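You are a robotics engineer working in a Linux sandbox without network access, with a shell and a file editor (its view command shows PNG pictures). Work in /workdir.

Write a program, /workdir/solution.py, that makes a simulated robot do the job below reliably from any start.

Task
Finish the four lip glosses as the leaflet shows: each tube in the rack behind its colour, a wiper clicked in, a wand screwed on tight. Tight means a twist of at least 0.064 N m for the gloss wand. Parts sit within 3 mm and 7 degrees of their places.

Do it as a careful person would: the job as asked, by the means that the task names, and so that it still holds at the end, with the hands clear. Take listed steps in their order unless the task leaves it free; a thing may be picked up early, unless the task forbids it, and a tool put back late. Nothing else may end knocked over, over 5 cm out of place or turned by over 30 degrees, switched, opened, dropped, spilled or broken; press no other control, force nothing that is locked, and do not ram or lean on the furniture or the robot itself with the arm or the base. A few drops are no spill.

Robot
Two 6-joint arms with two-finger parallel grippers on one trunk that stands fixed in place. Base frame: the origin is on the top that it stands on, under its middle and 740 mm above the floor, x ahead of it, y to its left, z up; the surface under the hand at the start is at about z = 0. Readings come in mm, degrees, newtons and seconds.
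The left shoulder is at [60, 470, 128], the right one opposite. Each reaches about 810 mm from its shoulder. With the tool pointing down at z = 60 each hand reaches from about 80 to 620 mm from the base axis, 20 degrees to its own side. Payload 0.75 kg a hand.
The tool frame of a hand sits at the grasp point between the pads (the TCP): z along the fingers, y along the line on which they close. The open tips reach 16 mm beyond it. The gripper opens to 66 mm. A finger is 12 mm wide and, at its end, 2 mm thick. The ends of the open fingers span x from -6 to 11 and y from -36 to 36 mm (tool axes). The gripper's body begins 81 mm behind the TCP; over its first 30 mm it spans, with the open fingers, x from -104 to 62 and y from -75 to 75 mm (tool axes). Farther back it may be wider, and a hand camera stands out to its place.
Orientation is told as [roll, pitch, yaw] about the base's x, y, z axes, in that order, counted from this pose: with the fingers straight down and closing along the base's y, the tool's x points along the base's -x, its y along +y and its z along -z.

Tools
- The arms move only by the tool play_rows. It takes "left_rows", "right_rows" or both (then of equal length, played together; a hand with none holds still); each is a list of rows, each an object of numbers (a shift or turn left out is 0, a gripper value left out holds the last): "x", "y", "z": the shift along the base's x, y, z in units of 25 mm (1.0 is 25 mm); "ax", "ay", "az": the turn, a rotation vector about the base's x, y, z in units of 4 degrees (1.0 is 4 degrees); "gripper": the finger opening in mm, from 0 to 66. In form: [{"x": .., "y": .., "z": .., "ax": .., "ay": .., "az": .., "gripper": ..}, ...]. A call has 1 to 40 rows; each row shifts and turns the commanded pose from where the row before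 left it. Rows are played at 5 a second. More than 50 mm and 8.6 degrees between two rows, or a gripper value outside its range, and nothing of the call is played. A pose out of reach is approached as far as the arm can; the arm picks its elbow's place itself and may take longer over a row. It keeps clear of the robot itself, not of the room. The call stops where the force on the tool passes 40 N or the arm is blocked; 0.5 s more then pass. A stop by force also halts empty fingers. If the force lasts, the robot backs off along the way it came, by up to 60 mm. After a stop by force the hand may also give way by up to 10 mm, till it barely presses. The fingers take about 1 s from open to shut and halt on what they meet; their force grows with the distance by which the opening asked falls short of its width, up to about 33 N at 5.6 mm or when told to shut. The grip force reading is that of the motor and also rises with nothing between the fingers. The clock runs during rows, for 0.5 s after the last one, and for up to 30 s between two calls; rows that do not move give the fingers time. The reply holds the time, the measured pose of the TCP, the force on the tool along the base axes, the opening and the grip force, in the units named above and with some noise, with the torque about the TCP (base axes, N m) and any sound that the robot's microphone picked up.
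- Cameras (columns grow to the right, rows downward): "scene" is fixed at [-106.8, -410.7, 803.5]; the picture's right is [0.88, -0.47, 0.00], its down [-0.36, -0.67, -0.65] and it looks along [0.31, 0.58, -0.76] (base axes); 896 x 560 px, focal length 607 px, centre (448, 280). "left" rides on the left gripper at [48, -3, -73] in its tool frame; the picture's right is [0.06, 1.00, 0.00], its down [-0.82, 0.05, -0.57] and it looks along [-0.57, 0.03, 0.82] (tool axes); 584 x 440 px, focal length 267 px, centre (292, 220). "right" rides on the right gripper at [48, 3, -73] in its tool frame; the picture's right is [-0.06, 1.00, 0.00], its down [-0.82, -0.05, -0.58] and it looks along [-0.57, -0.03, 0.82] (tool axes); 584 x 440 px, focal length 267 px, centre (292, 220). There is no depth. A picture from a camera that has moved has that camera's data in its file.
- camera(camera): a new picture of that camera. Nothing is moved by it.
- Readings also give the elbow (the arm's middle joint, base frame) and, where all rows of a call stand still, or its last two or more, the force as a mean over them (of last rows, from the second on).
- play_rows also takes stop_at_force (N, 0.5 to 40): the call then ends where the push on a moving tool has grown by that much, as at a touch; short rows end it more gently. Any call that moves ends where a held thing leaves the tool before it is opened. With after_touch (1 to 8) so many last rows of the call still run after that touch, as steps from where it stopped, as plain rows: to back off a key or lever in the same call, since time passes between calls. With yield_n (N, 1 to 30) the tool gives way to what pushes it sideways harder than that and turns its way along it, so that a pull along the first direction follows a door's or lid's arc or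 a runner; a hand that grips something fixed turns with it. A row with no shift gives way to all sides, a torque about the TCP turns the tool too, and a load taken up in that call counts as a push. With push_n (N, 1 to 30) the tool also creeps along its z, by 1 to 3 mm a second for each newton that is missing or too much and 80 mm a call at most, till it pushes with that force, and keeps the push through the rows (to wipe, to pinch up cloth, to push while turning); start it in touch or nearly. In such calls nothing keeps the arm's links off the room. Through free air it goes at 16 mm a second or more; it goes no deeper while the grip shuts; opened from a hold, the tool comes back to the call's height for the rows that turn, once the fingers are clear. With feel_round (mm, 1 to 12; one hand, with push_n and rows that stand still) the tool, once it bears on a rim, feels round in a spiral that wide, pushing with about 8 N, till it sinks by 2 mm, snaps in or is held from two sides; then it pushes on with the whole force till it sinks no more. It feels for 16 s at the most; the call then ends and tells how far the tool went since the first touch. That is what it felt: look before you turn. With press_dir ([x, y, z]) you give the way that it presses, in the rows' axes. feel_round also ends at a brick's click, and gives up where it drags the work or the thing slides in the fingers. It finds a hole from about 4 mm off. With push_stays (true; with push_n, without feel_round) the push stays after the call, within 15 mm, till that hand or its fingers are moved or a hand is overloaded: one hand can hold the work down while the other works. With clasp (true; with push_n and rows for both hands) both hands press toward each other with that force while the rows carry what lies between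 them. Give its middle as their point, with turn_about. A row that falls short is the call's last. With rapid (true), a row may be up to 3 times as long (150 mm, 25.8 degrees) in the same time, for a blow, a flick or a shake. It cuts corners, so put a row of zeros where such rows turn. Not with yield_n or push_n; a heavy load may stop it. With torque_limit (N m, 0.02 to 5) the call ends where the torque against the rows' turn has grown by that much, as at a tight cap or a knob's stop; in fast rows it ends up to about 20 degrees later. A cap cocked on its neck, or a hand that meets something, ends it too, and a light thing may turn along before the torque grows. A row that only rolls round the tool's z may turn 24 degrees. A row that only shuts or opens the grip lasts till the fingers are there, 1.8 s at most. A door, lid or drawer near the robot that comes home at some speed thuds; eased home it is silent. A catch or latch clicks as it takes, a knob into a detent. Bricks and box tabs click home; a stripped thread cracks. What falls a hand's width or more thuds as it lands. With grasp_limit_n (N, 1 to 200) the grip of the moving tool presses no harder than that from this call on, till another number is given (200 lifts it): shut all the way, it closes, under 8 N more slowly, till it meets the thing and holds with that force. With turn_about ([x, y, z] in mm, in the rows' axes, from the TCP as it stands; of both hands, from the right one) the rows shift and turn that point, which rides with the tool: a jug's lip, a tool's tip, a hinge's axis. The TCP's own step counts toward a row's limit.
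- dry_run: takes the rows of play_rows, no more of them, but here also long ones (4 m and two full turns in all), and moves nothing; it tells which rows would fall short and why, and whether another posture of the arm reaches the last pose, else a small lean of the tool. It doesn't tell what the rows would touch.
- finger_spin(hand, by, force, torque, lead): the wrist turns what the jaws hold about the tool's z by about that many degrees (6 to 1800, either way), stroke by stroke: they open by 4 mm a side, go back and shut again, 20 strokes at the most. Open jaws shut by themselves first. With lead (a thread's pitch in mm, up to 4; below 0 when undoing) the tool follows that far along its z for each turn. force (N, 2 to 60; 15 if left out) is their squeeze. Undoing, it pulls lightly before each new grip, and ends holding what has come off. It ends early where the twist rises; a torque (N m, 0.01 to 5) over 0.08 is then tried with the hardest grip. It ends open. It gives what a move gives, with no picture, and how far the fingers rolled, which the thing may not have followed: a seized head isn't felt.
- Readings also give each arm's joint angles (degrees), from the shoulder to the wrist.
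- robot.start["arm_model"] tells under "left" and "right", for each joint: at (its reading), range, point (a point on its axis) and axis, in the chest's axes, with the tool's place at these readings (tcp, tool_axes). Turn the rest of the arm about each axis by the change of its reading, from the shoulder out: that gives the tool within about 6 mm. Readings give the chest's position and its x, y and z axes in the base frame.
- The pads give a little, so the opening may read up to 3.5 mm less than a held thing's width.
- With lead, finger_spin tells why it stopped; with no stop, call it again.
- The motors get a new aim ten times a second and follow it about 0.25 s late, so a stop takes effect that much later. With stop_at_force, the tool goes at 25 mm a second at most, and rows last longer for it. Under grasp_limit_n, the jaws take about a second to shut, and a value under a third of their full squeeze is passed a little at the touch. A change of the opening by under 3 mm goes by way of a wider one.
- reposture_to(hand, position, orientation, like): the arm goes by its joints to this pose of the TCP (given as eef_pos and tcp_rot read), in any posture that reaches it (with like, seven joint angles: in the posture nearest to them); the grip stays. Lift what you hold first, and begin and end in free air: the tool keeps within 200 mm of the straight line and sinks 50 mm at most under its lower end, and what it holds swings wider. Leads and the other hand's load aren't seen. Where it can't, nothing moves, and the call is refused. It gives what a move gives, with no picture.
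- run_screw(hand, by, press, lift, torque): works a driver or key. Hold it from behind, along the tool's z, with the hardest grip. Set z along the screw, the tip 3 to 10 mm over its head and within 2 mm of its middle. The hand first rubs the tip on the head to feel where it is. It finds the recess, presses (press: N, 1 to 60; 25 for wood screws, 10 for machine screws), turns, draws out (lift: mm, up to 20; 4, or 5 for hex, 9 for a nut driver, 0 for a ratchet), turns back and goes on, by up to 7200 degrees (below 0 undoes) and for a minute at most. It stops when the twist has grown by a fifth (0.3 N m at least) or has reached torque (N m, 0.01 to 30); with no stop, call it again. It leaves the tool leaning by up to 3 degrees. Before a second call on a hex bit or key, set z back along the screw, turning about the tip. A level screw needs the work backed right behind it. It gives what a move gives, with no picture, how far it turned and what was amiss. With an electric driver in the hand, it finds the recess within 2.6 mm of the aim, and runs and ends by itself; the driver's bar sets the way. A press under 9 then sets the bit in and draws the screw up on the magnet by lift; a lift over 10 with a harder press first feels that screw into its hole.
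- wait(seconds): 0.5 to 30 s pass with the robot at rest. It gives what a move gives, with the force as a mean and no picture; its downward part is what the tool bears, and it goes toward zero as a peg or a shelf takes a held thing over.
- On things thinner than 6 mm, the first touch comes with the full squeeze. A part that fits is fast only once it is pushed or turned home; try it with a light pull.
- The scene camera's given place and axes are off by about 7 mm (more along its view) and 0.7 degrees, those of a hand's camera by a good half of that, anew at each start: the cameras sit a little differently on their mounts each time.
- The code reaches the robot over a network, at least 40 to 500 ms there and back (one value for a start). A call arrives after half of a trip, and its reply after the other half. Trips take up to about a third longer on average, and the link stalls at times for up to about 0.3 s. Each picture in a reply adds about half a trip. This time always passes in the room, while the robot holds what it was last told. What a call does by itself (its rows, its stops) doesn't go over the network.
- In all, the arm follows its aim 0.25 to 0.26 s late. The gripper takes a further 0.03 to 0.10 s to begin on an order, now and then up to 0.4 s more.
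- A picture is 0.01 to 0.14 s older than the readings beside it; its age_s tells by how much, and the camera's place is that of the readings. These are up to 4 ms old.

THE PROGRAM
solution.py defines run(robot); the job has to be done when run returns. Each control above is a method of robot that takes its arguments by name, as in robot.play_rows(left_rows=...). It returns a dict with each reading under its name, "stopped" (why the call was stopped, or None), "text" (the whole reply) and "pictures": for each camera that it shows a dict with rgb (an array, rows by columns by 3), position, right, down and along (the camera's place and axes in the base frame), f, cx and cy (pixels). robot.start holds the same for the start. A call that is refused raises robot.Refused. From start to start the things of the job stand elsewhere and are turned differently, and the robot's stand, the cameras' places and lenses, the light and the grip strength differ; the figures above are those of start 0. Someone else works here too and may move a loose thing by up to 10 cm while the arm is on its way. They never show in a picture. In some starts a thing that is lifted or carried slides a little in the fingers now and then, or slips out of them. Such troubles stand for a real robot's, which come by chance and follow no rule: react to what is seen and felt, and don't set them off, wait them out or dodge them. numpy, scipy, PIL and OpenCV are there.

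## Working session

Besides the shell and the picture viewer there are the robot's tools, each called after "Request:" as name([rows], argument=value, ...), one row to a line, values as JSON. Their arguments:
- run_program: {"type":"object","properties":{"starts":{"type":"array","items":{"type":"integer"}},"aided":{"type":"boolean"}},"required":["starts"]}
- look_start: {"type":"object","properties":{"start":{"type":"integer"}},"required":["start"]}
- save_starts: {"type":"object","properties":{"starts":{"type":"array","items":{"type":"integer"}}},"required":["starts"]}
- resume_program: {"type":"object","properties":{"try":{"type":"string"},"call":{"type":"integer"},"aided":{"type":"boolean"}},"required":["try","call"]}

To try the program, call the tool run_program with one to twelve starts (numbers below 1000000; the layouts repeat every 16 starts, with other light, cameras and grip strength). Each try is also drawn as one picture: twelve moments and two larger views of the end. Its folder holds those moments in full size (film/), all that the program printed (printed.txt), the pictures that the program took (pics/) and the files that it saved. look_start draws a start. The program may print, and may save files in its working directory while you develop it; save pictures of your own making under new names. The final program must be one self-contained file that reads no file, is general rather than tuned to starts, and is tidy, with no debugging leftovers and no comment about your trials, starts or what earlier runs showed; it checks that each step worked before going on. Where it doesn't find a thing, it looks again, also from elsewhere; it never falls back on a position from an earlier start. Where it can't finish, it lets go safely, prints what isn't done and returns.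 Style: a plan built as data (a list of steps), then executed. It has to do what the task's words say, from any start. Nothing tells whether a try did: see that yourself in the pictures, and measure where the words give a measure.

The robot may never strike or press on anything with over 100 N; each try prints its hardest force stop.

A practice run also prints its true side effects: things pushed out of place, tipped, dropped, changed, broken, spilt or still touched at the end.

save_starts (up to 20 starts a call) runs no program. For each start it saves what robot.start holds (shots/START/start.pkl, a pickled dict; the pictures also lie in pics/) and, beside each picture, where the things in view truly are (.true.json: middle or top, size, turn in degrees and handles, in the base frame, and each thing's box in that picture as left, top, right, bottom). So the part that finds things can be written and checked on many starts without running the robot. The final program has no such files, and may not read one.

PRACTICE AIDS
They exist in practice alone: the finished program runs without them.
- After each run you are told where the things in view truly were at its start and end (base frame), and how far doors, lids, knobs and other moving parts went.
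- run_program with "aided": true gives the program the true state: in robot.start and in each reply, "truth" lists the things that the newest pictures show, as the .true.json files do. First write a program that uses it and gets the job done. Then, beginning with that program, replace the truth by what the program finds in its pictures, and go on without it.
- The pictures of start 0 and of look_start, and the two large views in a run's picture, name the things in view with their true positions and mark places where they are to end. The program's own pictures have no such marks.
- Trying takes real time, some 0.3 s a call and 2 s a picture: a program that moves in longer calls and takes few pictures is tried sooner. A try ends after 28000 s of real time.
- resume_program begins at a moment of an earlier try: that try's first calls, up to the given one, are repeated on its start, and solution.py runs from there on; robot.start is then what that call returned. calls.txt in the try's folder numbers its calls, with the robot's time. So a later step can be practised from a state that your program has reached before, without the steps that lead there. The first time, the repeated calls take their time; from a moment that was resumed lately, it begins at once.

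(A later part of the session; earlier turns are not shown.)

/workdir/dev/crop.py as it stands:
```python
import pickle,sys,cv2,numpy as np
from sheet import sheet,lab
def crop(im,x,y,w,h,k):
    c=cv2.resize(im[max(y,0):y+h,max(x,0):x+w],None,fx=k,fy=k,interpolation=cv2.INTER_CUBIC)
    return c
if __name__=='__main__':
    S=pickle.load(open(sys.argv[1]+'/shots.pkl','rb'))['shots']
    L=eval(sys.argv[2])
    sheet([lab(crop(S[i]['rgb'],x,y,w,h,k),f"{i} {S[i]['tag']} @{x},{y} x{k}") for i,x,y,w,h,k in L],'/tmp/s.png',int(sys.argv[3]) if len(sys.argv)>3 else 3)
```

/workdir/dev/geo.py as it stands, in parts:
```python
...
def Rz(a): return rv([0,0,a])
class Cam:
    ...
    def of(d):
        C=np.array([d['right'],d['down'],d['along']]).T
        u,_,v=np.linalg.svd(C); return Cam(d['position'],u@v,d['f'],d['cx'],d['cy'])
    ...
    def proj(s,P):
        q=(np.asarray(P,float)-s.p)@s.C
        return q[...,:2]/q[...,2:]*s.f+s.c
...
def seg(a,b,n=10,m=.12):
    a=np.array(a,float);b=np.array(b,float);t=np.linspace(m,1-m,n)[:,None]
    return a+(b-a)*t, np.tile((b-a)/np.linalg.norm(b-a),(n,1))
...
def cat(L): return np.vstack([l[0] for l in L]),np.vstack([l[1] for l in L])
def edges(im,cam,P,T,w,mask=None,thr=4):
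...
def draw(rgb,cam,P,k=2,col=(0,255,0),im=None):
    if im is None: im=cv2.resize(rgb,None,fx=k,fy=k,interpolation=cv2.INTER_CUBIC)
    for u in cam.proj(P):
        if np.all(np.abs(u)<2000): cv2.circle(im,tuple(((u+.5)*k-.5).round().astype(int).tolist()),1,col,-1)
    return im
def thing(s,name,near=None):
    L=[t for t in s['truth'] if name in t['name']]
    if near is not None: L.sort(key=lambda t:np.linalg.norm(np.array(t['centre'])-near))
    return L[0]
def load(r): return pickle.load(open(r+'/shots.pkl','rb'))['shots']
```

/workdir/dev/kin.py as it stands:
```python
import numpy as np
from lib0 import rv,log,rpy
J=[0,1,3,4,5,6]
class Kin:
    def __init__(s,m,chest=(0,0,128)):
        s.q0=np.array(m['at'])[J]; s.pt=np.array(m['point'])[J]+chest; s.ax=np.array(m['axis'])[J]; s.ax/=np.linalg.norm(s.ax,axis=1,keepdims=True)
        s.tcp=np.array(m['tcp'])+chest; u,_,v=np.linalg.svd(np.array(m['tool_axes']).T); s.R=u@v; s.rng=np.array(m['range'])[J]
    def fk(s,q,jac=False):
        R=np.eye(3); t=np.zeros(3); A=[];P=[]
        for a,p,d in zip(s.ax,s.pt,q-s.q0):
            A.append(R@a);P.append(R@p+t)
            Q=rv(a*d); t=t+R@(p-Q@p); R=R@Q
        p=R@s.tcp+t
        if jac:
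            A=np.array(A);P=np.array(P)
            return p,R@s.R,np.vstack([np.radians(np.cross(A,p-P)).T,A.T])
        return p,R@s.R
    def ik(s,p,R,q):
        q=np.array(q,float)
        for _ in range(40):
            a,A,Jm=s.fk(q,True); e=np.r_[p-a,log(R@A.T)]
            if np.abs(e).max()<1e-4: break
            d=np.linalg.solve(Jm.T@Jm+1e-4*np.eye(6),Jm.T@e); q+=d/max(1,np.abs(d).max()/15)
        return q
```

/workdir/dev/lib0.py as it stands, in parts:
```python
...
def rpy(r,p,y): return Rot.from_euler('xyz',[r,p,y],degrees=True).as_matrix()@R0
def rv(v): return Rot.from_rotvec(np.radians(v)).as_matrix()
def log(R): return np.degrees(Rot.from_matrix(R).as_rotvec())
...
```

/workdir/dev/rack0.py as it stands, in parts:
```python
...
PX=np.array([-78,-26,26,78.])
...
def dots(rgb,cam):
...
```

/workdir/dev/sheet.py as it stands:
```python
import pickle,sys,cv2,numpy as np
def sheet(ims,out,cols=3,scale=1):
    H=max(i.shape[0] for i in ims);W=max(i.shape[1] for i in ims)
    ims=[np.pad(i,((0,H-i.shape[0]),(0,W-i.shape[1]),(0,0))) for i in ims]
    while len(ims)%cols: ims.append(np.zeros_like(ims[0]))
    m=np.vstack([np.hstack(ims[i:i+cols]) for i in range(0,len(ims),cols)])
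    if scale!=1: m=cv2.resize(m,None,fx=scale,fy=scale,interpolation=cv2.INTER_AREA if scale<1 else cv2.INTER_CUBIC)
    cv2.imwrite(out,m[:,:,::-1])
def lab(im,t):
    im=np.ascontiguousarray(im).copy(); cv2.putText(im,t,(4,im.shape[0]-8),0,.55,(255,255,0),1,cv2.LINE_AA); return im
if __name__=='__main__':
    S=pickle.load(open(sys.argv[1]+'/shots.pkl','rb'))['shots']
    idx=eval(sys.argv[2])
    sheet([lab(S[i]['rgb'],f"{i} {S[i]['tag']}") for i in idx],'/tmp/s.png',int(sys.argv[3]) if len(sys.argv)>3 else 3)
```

View /workdir/start0/pics/000_scene.png

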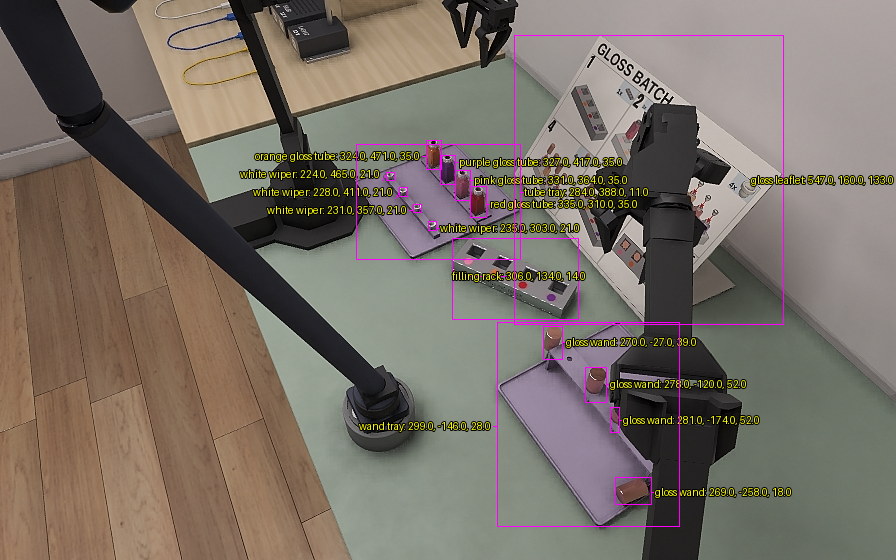

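```bash
cd /workdir/dev; python -c "
import pickle
S=pickle.load(open('../runs/004_start0/shots.pkl','rb'))['shots']
for i,s in enumerate(S): print(i,s['cam'],s['tag'],s['read'][s['cam']+'_eef_pos'] if s['cam']!='scene' else '',s['read'][s['cam']+'_tcp_rot'] if s['cam']!='scene' else '')
"; python sheet.py ../runs/004_start0 "range(0,9)" 3
```

```text
0 left tray high [271.2, 391.4, 232.8] [0.1, 0.2, 0.1]
1 left tray high down [256.5, 391.2, 200.8] [0.3, 29.7, 0.0]
2 left pink 130 [328.9, 365.8, 130.8] [-0.1, 0.4, -0.2]
3 left pink 95 [330.1, 365.5, 100.1] [-0.3, -0.5, -0.2]
4 left pink 70 [330.4, 365.1, 74.3] [-0.3, -0.5, -0.2]
5 left tubes side [273.7, 391.8, 53.2] [0.2, -24.9, 0.2]
6 left wiper 100 [227.2, 362.0, 100.0] [0.2, -0.6, 0.3]
7 left wiper 55 [230.2, 358.7, 60.9] [-0.3, -1.0, 0.2]
8 left rack 180 [305.3, 138.6, 178.0] [1.0, -0.7, 31.0]
9 left rack 120 [306.7, 136.1, 123.6] [0.3, -0.7, 31.1]
10 left rack 70 [306.6, 136.3, 73.0] [0.3, -0.8, 31.2]
11 left rack down [296.3, 133.8, 97.3] [1.4, 28.6, 31.8]
12 left closed [295.1, 132.6, 97.9] [1.3, 29.3, 31.5]
13 left 22 [294.7, 133.0, 98.2] [1.5, 29.4, 31.5]
14 left 44 [295.0, 132.7, 98.2] [1.4, 29.4, 31.5]
15 left leaflet [330.4, 159.3, 194.4] [1.0, -24.7, -0.2]
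16 right wands high [261.3, -155.4, 225.1] [0.3, 24.3, -0.9]
17 right wand 140 [277.5, -121.5, 141.1] [-0.1, 0.5, 0.3]
18 right wand 110 [277.9, -122.9, 120.1] [0.9, -0.5, -0.3]
19 right stray side [224.9, -53.2, 69.7] [0.8, -25.1, -0.2]
20 right stray lying [198.1, -229.9, 76.7] [0.6, -25.3, 0.1]
```

View /tmp/s.png

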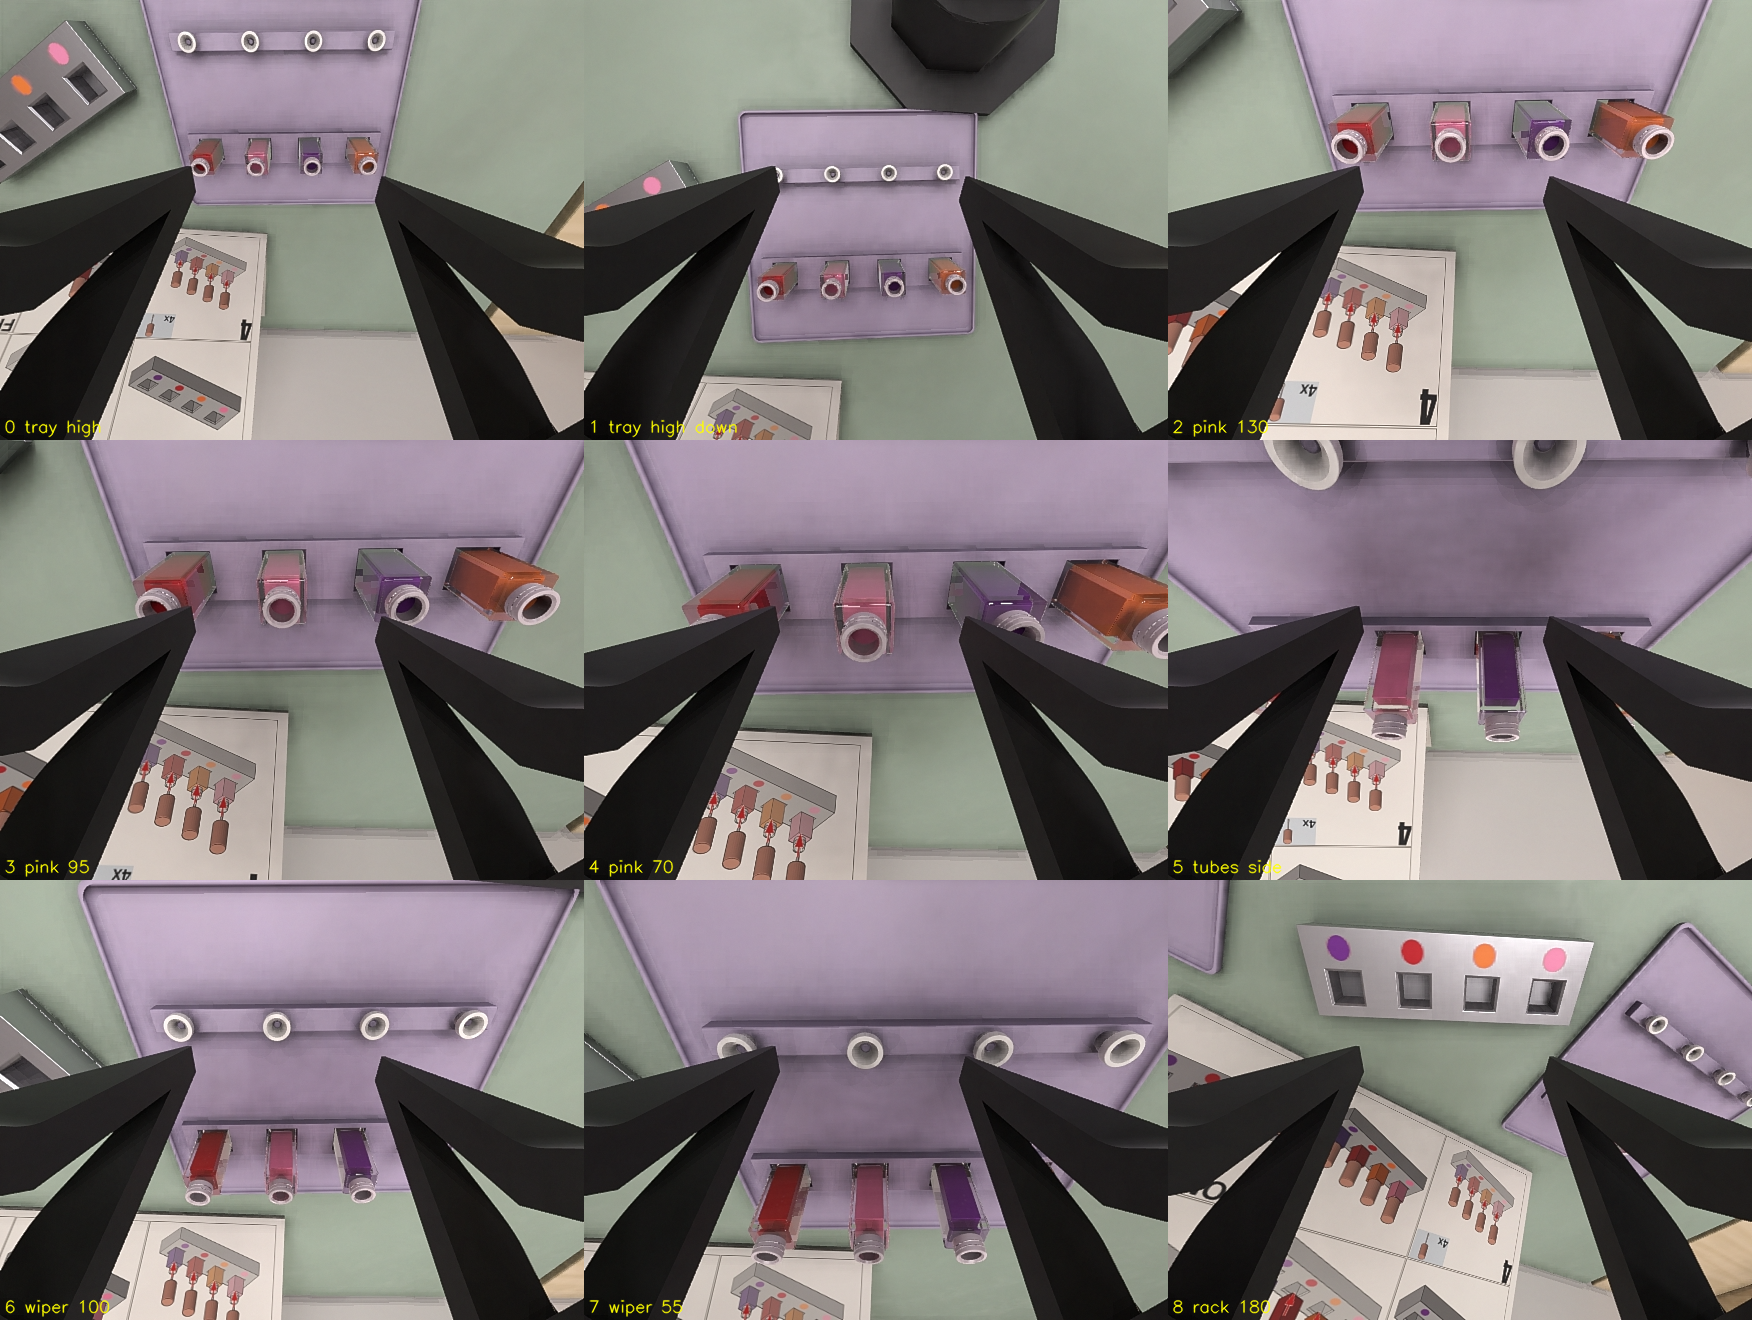

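```bash
cd /workdir/dev; python sheet.py ../runs/004_start0 "[10,12,13,15,16,17,18,19,20]" 3
```

```text
(no output)
```

View /tmp/s.png

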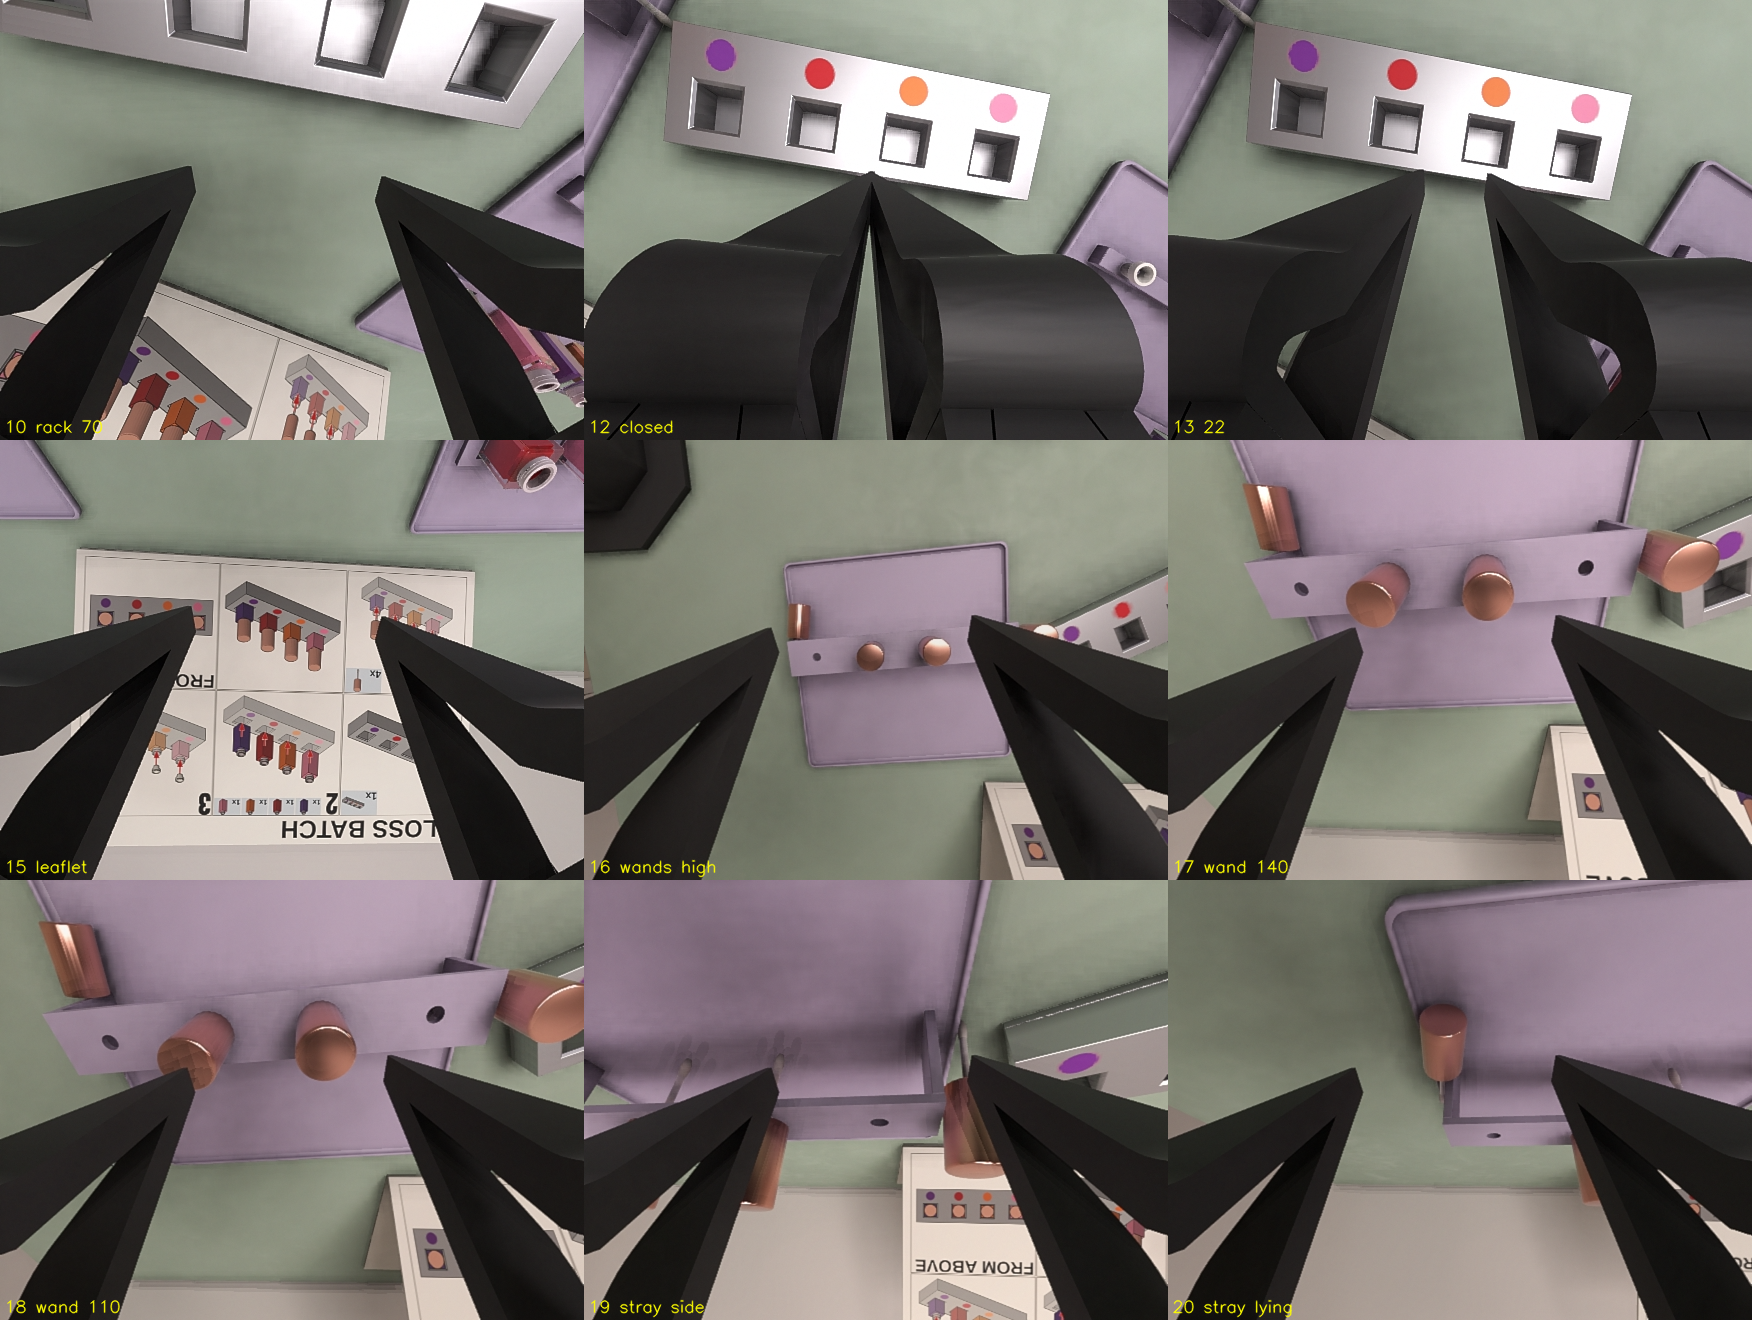

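```bash
cd /workdir/dev; cat > t1.py <<'E'
from geo import *
from kin import *
import glob
# nominal mount from all start pictures
for h in('left','right'):
    M=[];Rr=[]
    for k in range(16):
        s=pickle.load(open(f'../shots/{k}/start.pkl','rb'))
        c=Cam.of(s['pictures'][h]); R=rpy(*s[h+'_tcp_rot']); p=np.array(s[h+'_eef_pos'])
        M.append(R.T@(c.p-p)); Rr.append(R.T@c.C)
    M=np.array(M); Rm=Rot.from_matrix(Rr).mean().as_matrix()
    print(h,M.mean(0),M.std(0)); print(np.array2string(Rm.T,precision=4)); print(np.std([log(r@Rm.T) for r in Rr],0))
    for run in('005_start7','005_start3'):
        D=pickle.load(open('../runs/'+run+'/shots.pkl','rb')); K=Kin(D['model'][h])
        L=[l for l in D['logs'] if l['h']==h]
        out=[]
        for s in D['shots']:
            if s['cam']!=h or not s['tag'].isdigit() or s['tag']=='30': continue
            i=[j for j,l in enumerate(L) if l['read']['time_s']==s['read']['time_s']][0]
            c=Cam.of(s); R=c.C@Rm.T; p=c.p-R@M.mean(0)
            q0=np.array(s['read'][h+'_joint angles'])[J]
            qp=K.ik(p,R,q0)
            qa=K.ik(np.array(s['read'][h+'_eef_pos']),rpy(*s['read'][h+'_tcp_rot']),q0)
            r=L[i+1]['read']; qb=K.ik(np.array(r[h+'_eef_pos']),rpy(*r[h+'_tcp_rot']),q0)
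            out.append(np.r_[qp-qa,qb-qa,p-s['read'][h+'_eef_pos'],np.array(r[h+'_eef_pos'])-s['read'][h+'_eef_pos']])
        out=np.array(out); print(run,h); print(out.mean(0)); print(out.std(0))
s=pickle.load(open(f'../shots/0/start.pkl','rb'))
print({k:v for k,v in s['pictures']['left'].items() if k!='rgb'}); print(s['arm_model']['left'])
E
python t1.py
```

```text
left [ 47.73  -2.75 -73.33] [0.39 0.59 0.15]
[[ 0.06    0.9982  0.0004]
 [-0.8168  0.0493 -0.5749]
 [-0.5738  0.0341  0.8183]]
[0.05 0.05 0.05]
005_start7 left
[-0.04 -0.06  0.1  -0.11 -0.06 -0.01 -0.01  0.02 -0.03  0.01  0.02  0.    0.56  0.45 -0.01  0.04 -0.02  0.02]
[0.02 0.06 0.11 0.03 0.08 0.05 0.01 0.07 0.12 0.03 0.08 0.05 0.14 0.16 0.14 0.08 0.13 0.08]
005_start3 left
[ 0.01  0.08 -0.09  0.02 -0.06  0.03 -0.01 -0.01  0.    0.   -0.02  0.01  0.09 -0.54 -0.16  0.08 -0.02  0.04]
[0.03 0.09 0.17 0.03 0.1  0.06 0.02 0.05 0.09 0.03 0.08 0.06 0.15 0.28 0.2  0.1  0.16 0.06]
right [ 48.03   2.9  -72.79] [0.97 1.12 0.16]
[[-0.0597  0.9982  0.    ]
 [-0.8167 -0.0488 -0.5749]
 [-0.5739 -0.0343  0.8182]]
[0.05 0.06 0.05]
005_start7 right
[ 0.21  0.05 -0.08 -0.1  -0.04  0.19 -0.   -0.01  0.01  0.   -0.01 -0.01 -1.17  0.96 -0.    0.01  0.03  0.04]
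[0.04 0.12 0.23 0.04 0.14 0.06 0.01 0.04 0.08 0.03 0.07 0.05 0.18 0.18 0.18 0.07 0.11 0.09]
005_start3 right
[-0.01  0.45 -0.75 -0.03  0.36  0.01 -0.   -0.01  0.01 -0.   -0.02 -0.01  0.94  1.29 -0.    0.04  0.02  0.02]
[0.04 0.12 0.25 0.04 0.14 0.09 0.01 0.03 0.07 0.02 0.07 0.02 0.22 0.21 0.13 0.1  0.15 0.15]
{'position': array([314.8, 379.3, 371.8]), 'right': array([-0.06,  1.  ,  0.01]), 'down': array([0.83, 0.04, 0.56]), 'along': array([ 0.56,  0.04, -0.83]), 'f': 267.1, 'cx': 292.0, 'cy': 220.0, 'age_s': 0.024}
{'at': [16.21, -6.65, 0.0, 84.28, -0.07, 103.59, 16.08], 'range': [[-175.0, 175.0], [-104.0, 70.0], [0.0, 0.0], [2.0, 178.0], [-175.0, 175.0], [-105.0, 126.0], [-175.0, 175.0]], 'point': [[60.0, 470.0, -48.0], [60.0, 470.0, 0.0], [60.0, 470.0, 0.0], [83.4, 463.2, 304.9], [271.0, 408.7, 347.8], [364.8, 381.4, 369.2], [362.7, 382.1, 264.5]], 'axis': [[0.0, 0.0, -1.0], [0.2791, 0.9603, 0.0], [0.0, 0.0, 0.0], [0.2791, 0.9603, 0.0], [-0.938, 0.2727, -0.2142], [0.2789, 0.9603, 0.0012], [0.0201, -0.0071, 0.9998]], 'slides': [False, False, False, False, False, False, False], 'tcp': [360.9, 382.8, 169.5], 'tool_axes': [[-0.9998, 0.0011, 0.0193], [0.0013, 1.0, 0.007], [-0.0193, 0.0071, -0.9998]]}
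```

```bash
cd /workdir/dev; cat > t2.py <<'E'
from geo import *
from kin import *
for h in('left','right'):
  for run in('005_start7','005_start3'):
        D=pickle.load(open('../runs/'+run+'/shots.pkl','rb')); K=Kin(D['model'][h])
        A=[];y=[];Rr=[];e=[]
        for s in D['shots']:
            if s['cam']!=h: continue
            R=rpy(*s['read'][h+'_tcp_rot']); p=np.array(s['read'][h+'_eef_pos'])
            A.append(np.c_[R,np.eye(3)]); y.append(s['position']-p); Rr.append(R.T@Cam.of(s).C)
            e.append(K.fk(np.array(s['read'][h+'_joint angles'])[J])[0]-p)
        A=np.vstack(A);y=np.hstack(y); x=np.linalg.lstsq(A,y,rcond=None)[0]; print(h,run,x,(A@x-y).std(),'fk-read',np.mean(e,0),np.std(e,0))
        print(np.array2string(Rot.from_matrix(Rr).mean().as_rotvec(degrees=True),precision=3))
print(repr(s['right'].tolist()),s['position'].tolist(),s['read'])
E
python t2.py
```

```text
left 005_start7 [ 47.99  -2.88 -73.06   0.63   0.36   0.2 ] 0.13584141294280022 fk-read [ 0.06 -0.07  0.14] [0.23 0.16 0.3 ]
[-28.167 -26.444  83.615]
left 005_start3 [ 48.2   -2.97 -73.07   0.49  -0.56   0.08] 0.1616963125383371 fk-read [ 0.02 -0.1   0.04] [0.29 0.21 0.31]
[-28.062 -26.519  83.569]
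right 005_start7 [ 47.72   2.84 -72.85  -1.46   0.79  -0.12] 0.1617158747666555 fk-read [ 0.02 -0.01 -0.12] [0.34 0.21 0.29]
[-26.909 -28.593  90.15 ]
right 005_start3 [ 47.74   2.8  -73.12   0.77   1.31  -0.28] 0.16016568925241476 fk-read [ 0.06 -0.01  0.03] [0.24 0.18 0.31]
[-26.812 -28.511  90.187]
[0.061, 0.998, -0.0155] [218.1, -94.8, 232.2] {'stopped': None, 'time_s': 294.3, 'left_eef_pos': [250.2, 379.0, 265.3], 'left_tcp_rot': [-0.8, 0.1, 0.1], 'left_contact_force': [0.3, 0.1, -0.6], 'left_mean force': [-0.34, -0.08, 0.14], 'left_ft_torque': [0.04, 0.0, -0.02], 'left_width': 66.1, 'left_finger_force': 0.1, 'left_joint angles': [24.8, -27.7, 0.0, 109.3, 0.7, 98.1, 25.0], 'left_elbow': [-20.0, 503.4, 422.3], 'right_eef_pos': [264.7, -100.0, 159.1], 'right_tcp_rot': [-0.8, 0.2, -0.1], 'right_contact_force': [0.0, 1.5, -1.7], 'right_mean force': [0.25, 1.21, -2.06], 'right_ft_torque': [-0.09, 0.01, -0.06], 'right_width': 30.3, 'right_finger_force': 0.0, 'right_joint angles': [61.1, 13.8, 0.0, 85.1, -0.2, 81.9, 61.2], 'right_elbow': [122.4, -355.8, 406.4], "right joints allow a turn about the tool's z of": [110.0, -230.0], 'chest position': [-0.1, -0.1, 128.0], 'chest axes': [[1.0, 0.0, 0.0], [0.0, 1.0, 0.0], [0.0, 0.0, 1.0]]}
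```

```bash
cd /workdir/dev; cat > t3.py <<'E'
# bundle with model variants; then triangulate finger outline
from geo import *
from kin import *
from rack0 import dots,PX
MOUNT={'left':(np.array([48,-2.87,-73.]),rv([-28.11,-26.48,83.59])),'right':(np.array([48,2.87,-73.]),rv([-26.86,-28.55,90.17]))}
def fkj(K,q):
    R=np.eye(3); t=np.zeros(3); P=[]
    for a,p,d in zip(K.ax,K.pt,q-K.q0):
        P.append(R@p+t); Q=rv(a*d); t=t+R@(p-Q@p); R=R@Q
    return R@K.tcp+t,R@K.R,np.array(P)
def lev(K,q):
    p,R,P=fkj(K,q); u=np.array([np.cos(np.radians(-q[0])),np.sin(np.radians(-q[0])),0])
    g=p-R[:,2]*110
    l=lambda a,b:(a-b)@u/400
    return np.array([.25*l(P[2],P[1])+.25*l(P[4],P[1])+.5*l(g,P[1]),.3*l(P[4],P[2])+.7*l(g,P[2]),l(g,P[4])*4])
res={}
for run in('005_start7','005_start3'):
  D=pickle.load(open('../runs/'+run+'/shots.pkl','rb'))
  for h in('left','right'):
    K=Kin(D['model'][h]); m,Rm=MOUNT[h]
    for src in('read','pic'):
      O=[]
      for s in D['shots']:
        if s['cam']!=h or not s['tag'].isdigit() or s['tag']=='30': continue
        c=Cam.of(s); t=thing(s,'rack') if any('rack' in x['name'] for x in s['truth']) else None
        if t is None: continue
        q0=np.array(s['read'][h+'_joint angles'])[J]
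        if src=='read': q=K.ik(np.array(s['read'][h+'_eef_pos']),rpy(*s['read'][h+'_tcp_rot']),q0)
        else: R=c.C@Rm.T; q=K.ik(c.p-R@m,R,q0)
        d=[x for x in dots(s['rgb'],c) if np.linalg.norm(x[2]-t['centre'])<140]
        if d: O.append((q,lev(K,q),np.array([[PX[x[0]],-18.2,27] for x in d]),np.array([x[1] for x in d]),t))
      t=O[0][4]
      def f(x):
        out=[]
        for q,l,P,uv,_ in O:
            dq=x[:6].copy(); dq[1]+=x[6]*l[0]; dq[2]+=x[7]*l[1]; dq[4]+=x[8]*l[2]
            p,R=K.fk(q+dq); c=Cam(p+R@(m+x[9:12]),R@rv(x[12:15])@Rm)
            out.append((c.proj(P@Rz(t['yaw']+x[17]).T+[t['centre'][0]+x[15],t['centre'][1]+x[16],0])-uv).ravel()/.3)
        return np.r_[np.hstack(out),x/np.r_[[3]*6,1,1,.3,4,4,4,.4,.4,.4,.5,.5,.4]]
      r=least_squares(f,np.zeros(18),loss='soft_l1')
      e=r.fun[:-18]*.3; cov=np.linalg.inv(r.jac.T@r.jac)
      print(run,h,src,len(O),'rms',np.sqrt(np.mean(np.minimum(e**2,1))).round(3),r.x); 
      if src=='read': print('      sd',np.sqrt(np.diag(cov)))
      res[run,h]=r.x
pickle.dump(res,open('/tmp/cal.pkl','wb'))
E
python t3.py
```

```text
005_start7 left read 18 rms 0.241 [ 1.53  0.92 -1.08 -4.61  0.38 -0.25  0.11  0.46 -0.06 -5.28 -3.09 -2.7   0.02 -0.22  0.03 -0.29  3.04  0.19]
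      sd [0.09 0.18 0.41 0.04 0.09 0.42 0.14 0.5  0.12 0.32 0.44 0.43 0.09 0.09 0.4  0.62 0.74 0.18]
005_start7 left pic 18 rms 0.2 [ 1.71  1.26 -0.95 -4.63  0.38 -0.38 -0.16  0.04  0.14 -4.95 -2.92 -1.76  0.03 -0.33  0.03 -0.21  2.23 -0.11]
005_start7 right read 18 rms 0.194 [-1.13  0.29 -0.33  1.94  1.37 -0.08  0.25 -0.33 -0.15  6.56  1.77  5.98 -0.22  0.22 -0.01 -0.15 -0.24 -0.3 ]
      sd [0.07 0.09 0.14 0.06 0.08 0.42 0.09 0.15 0.1  0.3  0.51 0.41 0.09 0.08 0.4  0.51 0.41 0.17]
005_start7 right pic 18 rms 0.176 [-1.32  0.19 -0.2   1.99  1.42 -0.19  0.02 -0.06 -0.    6.67  1.57  5.23 -0.25  0.28 -0.01 -0.15 -0.22 -0.38]
005_start3 left read 18 rms 0.225 [ 0.45 -0.45  0.52  0.2  -1.91  1.79  0.2   0.07 -0.27 -3.79  3.81 -4.47  0.67  0.01 -0.05  0.34 -0.68 -0.86]
      sd [0.08 0.17 0.43 0.03 0.09 0.43 0.14 0.48 0.14 0.37 0.47 0.49 0.09 0.09 0.4  0.65 0.77 0.19]
005_start3 left pic 18 rms 0.209 [ 0.48 -0.35  0.03  0.25 -1.82  1.94  0.19  0.48 -0.08 -3.89  3.09 -4.05  0.5  -0.05 -0.05  0.42 -2.23 -0.72]
005_start3 right read 18 rms 0.18 [-0.83 -0.29  0.07  2.91 -0.15  2.73 -0.13  0.18  0.26  5.83  4.98 -0.41 -0.34 -0.36  0.01  0.24  1.74 -0.12]
      sd [0.08 0.1  0.16 0.08 0.09 0.43 0.09 0.17 0.13 0.36 0.5  0.42 0.09 0.09 0.4  0.57 0.58 0.2 ]
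005_start3 right pic 18 rms 0.192 [-0.73 -0.48  0.26  2.97 -0.43  2.65 -0.1   0.17  0.17  5.11  5.12  0.19 -0.25 -0.14  0.01  0.29  4.2   0.05]
```

```bash
cd /workdir/dev; cat > t4.py <<'E'
from geo import *
from crop import crop
ims=[]
for run in('005_start7','005_start3'):
  S=load('../runs/'+run)
  for h in('left','right'):
    L=[s for s in S if s['cam']==h]
    mx=np.max([s['rgb'] for s in L[:18]],0)
    for im in (mx,L[19]['rgb'],L[18]['rgb']):
        g=(255*(im/255.)**.5).astype('u1')
        ims.append(crop(g,140,130,310,150,2))
sheet(ims,'/tmp/s.png',3)
E
python t4.py
```

```text
(no output)
```

View /tmp/s.png

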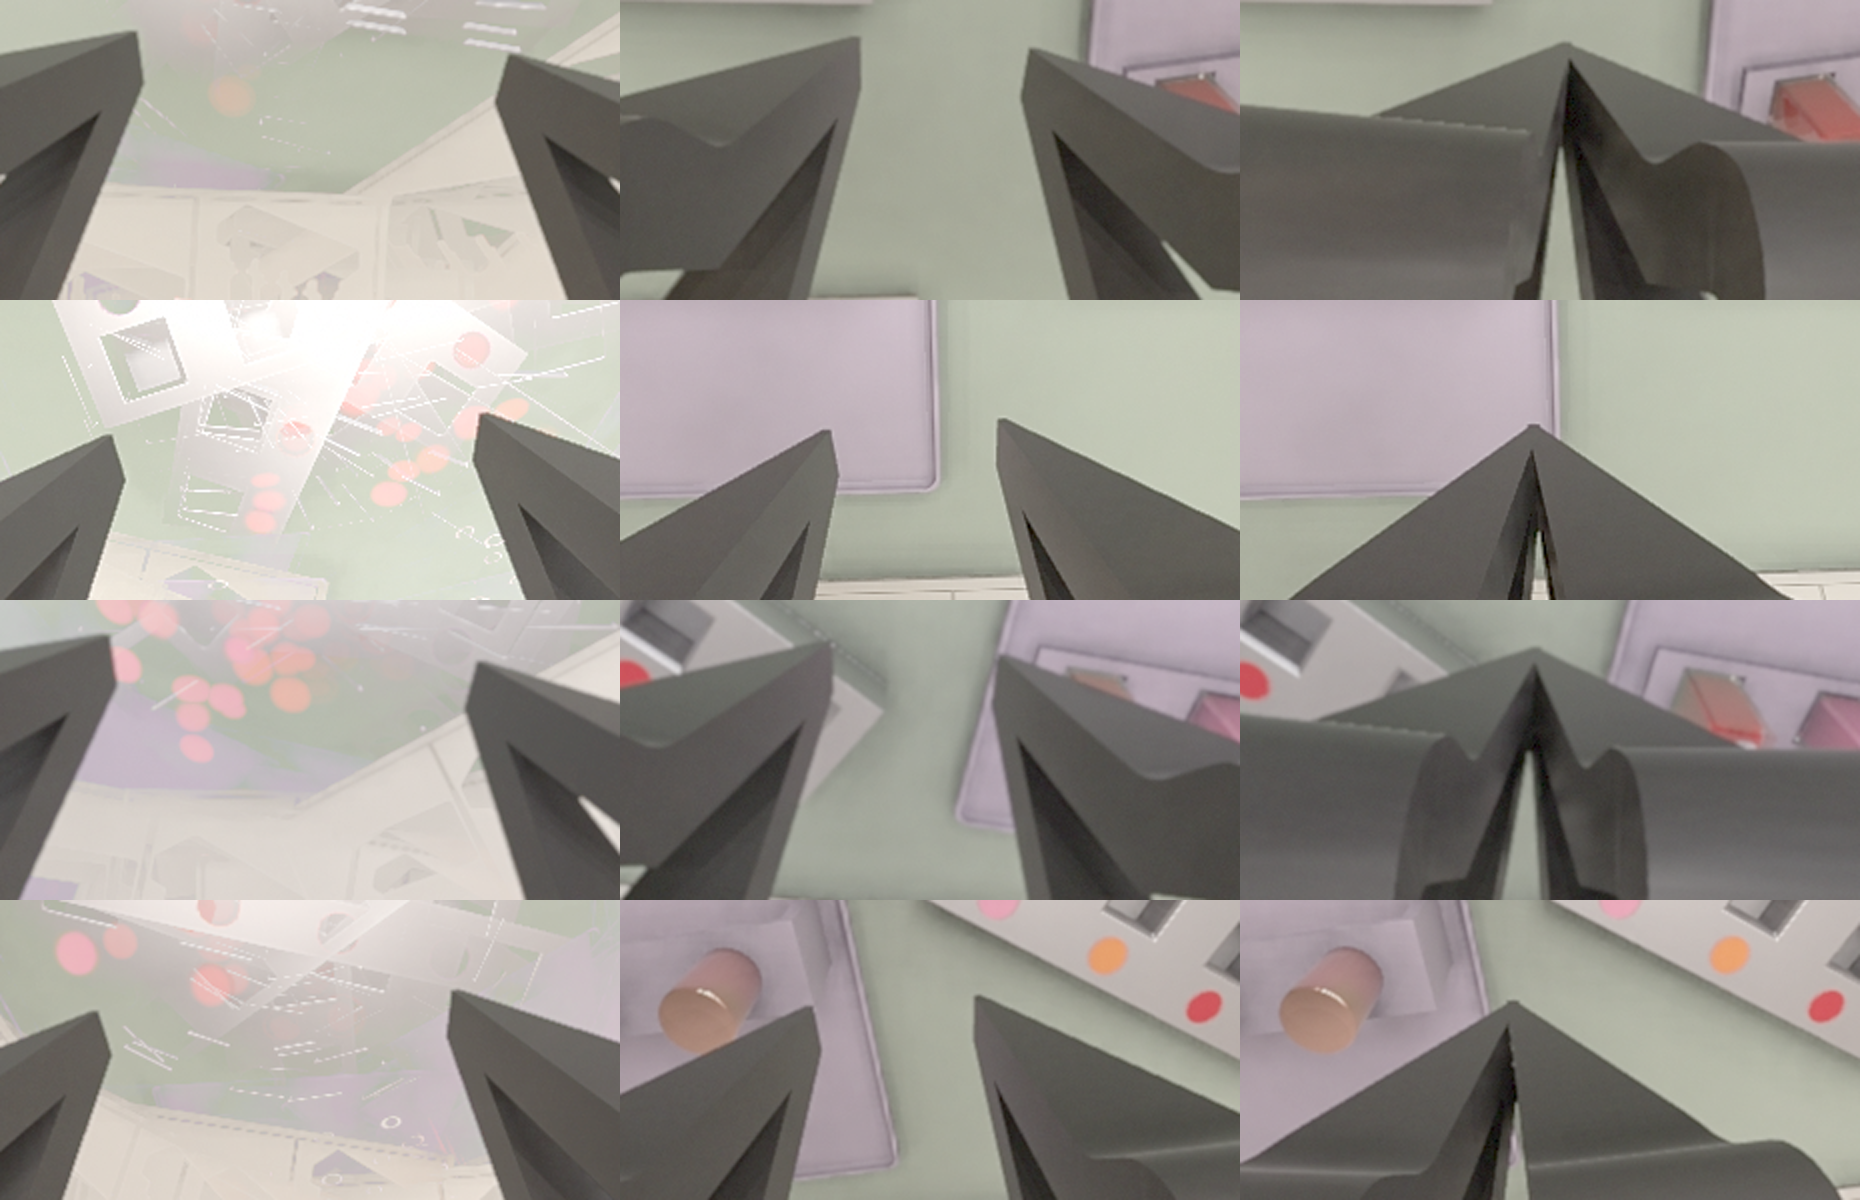

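```bash
cd /workdir/dev; cat > t5.py <<'E'
from geo import *
from crop import crop
MOUNT={'left':(np.array([48,-2.87,-73.]),rv([-28.11,-26.48,83.59])),'right':(np.array([48,2.87,-73.]),rv([-26.86,-28.55,90.17]))}
res=pickle.load(open('/tmp/cal.pkl','rb'))
V=[]
for run in('005_start7','005_start3'):
  S=load('../runs/'+run)
  for h in('left','right'):
    L=[s for s in S if s['cam']==h]
    mx=np.median([s['rgb'] for s in L[:18]],0).astype('u1')
    x=(res[run,h][9:15])
    V.append((h,x,[(mx,np.mean([s['read'][h+'_width'] for s in L[:18]])),(L[19]['rgb'],L[19]['read'][h+'_width'])]))
    print([s['read'][h+'_width'] for s in L])
def model(g,w):
    xb,xc,zb,yb,t,xd,yd,xa,ya=g; L=[]
    for s in(1,-1):
        B=[xb,s*(w/2+yb),zb];C=[xc,s*(w/2+yb),zb];D=[xd,s*(w/2+yd),-20];B2=[xb,s*(w/2+t),zb];A=[xa,s*(w/2+ya),-20]
        L+=[seg(B,C,10,.15),seg(C,D,20,.06),seg(B2,np.array(B2)+.6*(np.array(A)-B2),14,.08)]
    return cat(L)
def cam(h,x,d):
    m,Rm=MOUNT[h]; Q=rv([0,0,d[6]]); return Cam(Q@(m+x[:3]+d[:3]),Q@rv(x[3:]+d[3:6])@Rm)
X=np.r_[5.5,-5.5,16,0,1,-9,2,10,14,np.zeros(28)]
for w in(14,10,7,5,3,2,2):
    E=[]
    for i,(h,x,L) in enumerate(V):
        for im,wd in L:
            f=np.log(im.astype('f4').mean(2,keepdims=True).repeat(3,2)+30)*100 if w>3 else np.minimum(im.astype('f4'),255)
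            E.append((i,wd)+edges(f,cam(h,x,X[9+7*i:16+7*i]),*model(X[:9],wd),w,None,8))
    def f(X):
        o=[((cam(*V[i][:2],X[9+7*i:16+7*i]).proj(model(X[:9],wd)[0])-e)*n).sum(1)[ok]/.6 for i,wd,e,n,ok in E]
        return np.r_[np.hstack(o),(X[9:].reshape(4,7)/[.35,.3,.45,.09,.09,.1,.5]).ravel()]
    r=least_squares(f,X,loss='cauchy',f_scale=max(1,w/3)); X=r.x; print(w,np.median(abs(r.fun))*.6,X[:9])
print(X[9:].reshape(4,7))
ims=[]
for i,(h,x,L) in enumerate(V):
    for im,wd in L:
        o=draw((255*(im/255.)**.5).astype('u1'),cam(h,x,X[9+7*i:16+7*i]),model(X[:9],wd)[0],2); ims.append(o[260:660,200:1000])
sheet(ims,'/tmp/s.png',2)
E
python t5.py
```

```text
[65.9, 65.9, 65.9, 65.9, 65.9, 65.9, 65.9, 65.9, 65.9, 65.9, 65.9, 65.9, 65.9, 65.9, 65.9, 65.9, 65.9, 65.9, 0.0, 30.1]
[65.9, 65.9, 65.9, 65.9, 65.9, 65.9, 65.9, 65.9, 65.9, 65.9, 65.9, 65.9, 65.9, 65.9, 65.9, 65.9, 65.9, 65.9, 0.1, 30.1]
[66.0, 66.0, 66.0, 66.0, 66.0, 66.0, 66.0, 66.0, 66.0, 66.0, 66.0, 66.0, 66.0, 66.0, 66.0, 66.0, 66.0, 66.0, 0.0, 30.1]
[66.1, 66.1, 66.1, 66.1, 66.1, 66.1, 66.1, 66.1, 66.1, 66.1, 66.1, 66.1, 66.1, 66.1, 66.1, 66.1, 66.1, 66.1, 0.2, 30.3]
14 0.20651492602579924 [  8.31  -1.84  15.4   -0.08   2.37 -13.23   3.3   11.88  21.73]
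10 0.09125638112418229 [  8.22  -1.32  15.8   -0.14   2.13 -14.18   3.44  15.81  17.48]
7 0.08657328494631998 [  8.23  -1.3   15.9   -0.14   2.02 -14.22   3.44  15.5   17.61]
5 0.08657262323634242 [  8.23  -1.3   15.97  -0.14   2.03 -14.24   3.45  15.52  17.63]
3 0.08180750278952671 [  8.31  -1.37  16.06  -0.18   1.9  -14.33   3.42  15.58  17.58]
2 0.07587234495118246 [  8.3   -1.37  16.07  -0.17   1.91 -14.33   3.42  15.59  17.56]
2 0.07526105181055544 [  8.3   -1.38  16.07  -0.17   1.91 -14.32   3.42  15.59  17.55]
[[-0.02 -0.09  0.1  -0.07  0.    0.   -0.07]
 [-0.09 -0.09  0.01  0.02 -0.    0.02  0.29]
 [-0.06 -0.25  1.66 -0.09  0.01  0.   -0.56]
 [ 0.22  0.11 -0.52  0.01 -0.01 -0.    0.15]]
```

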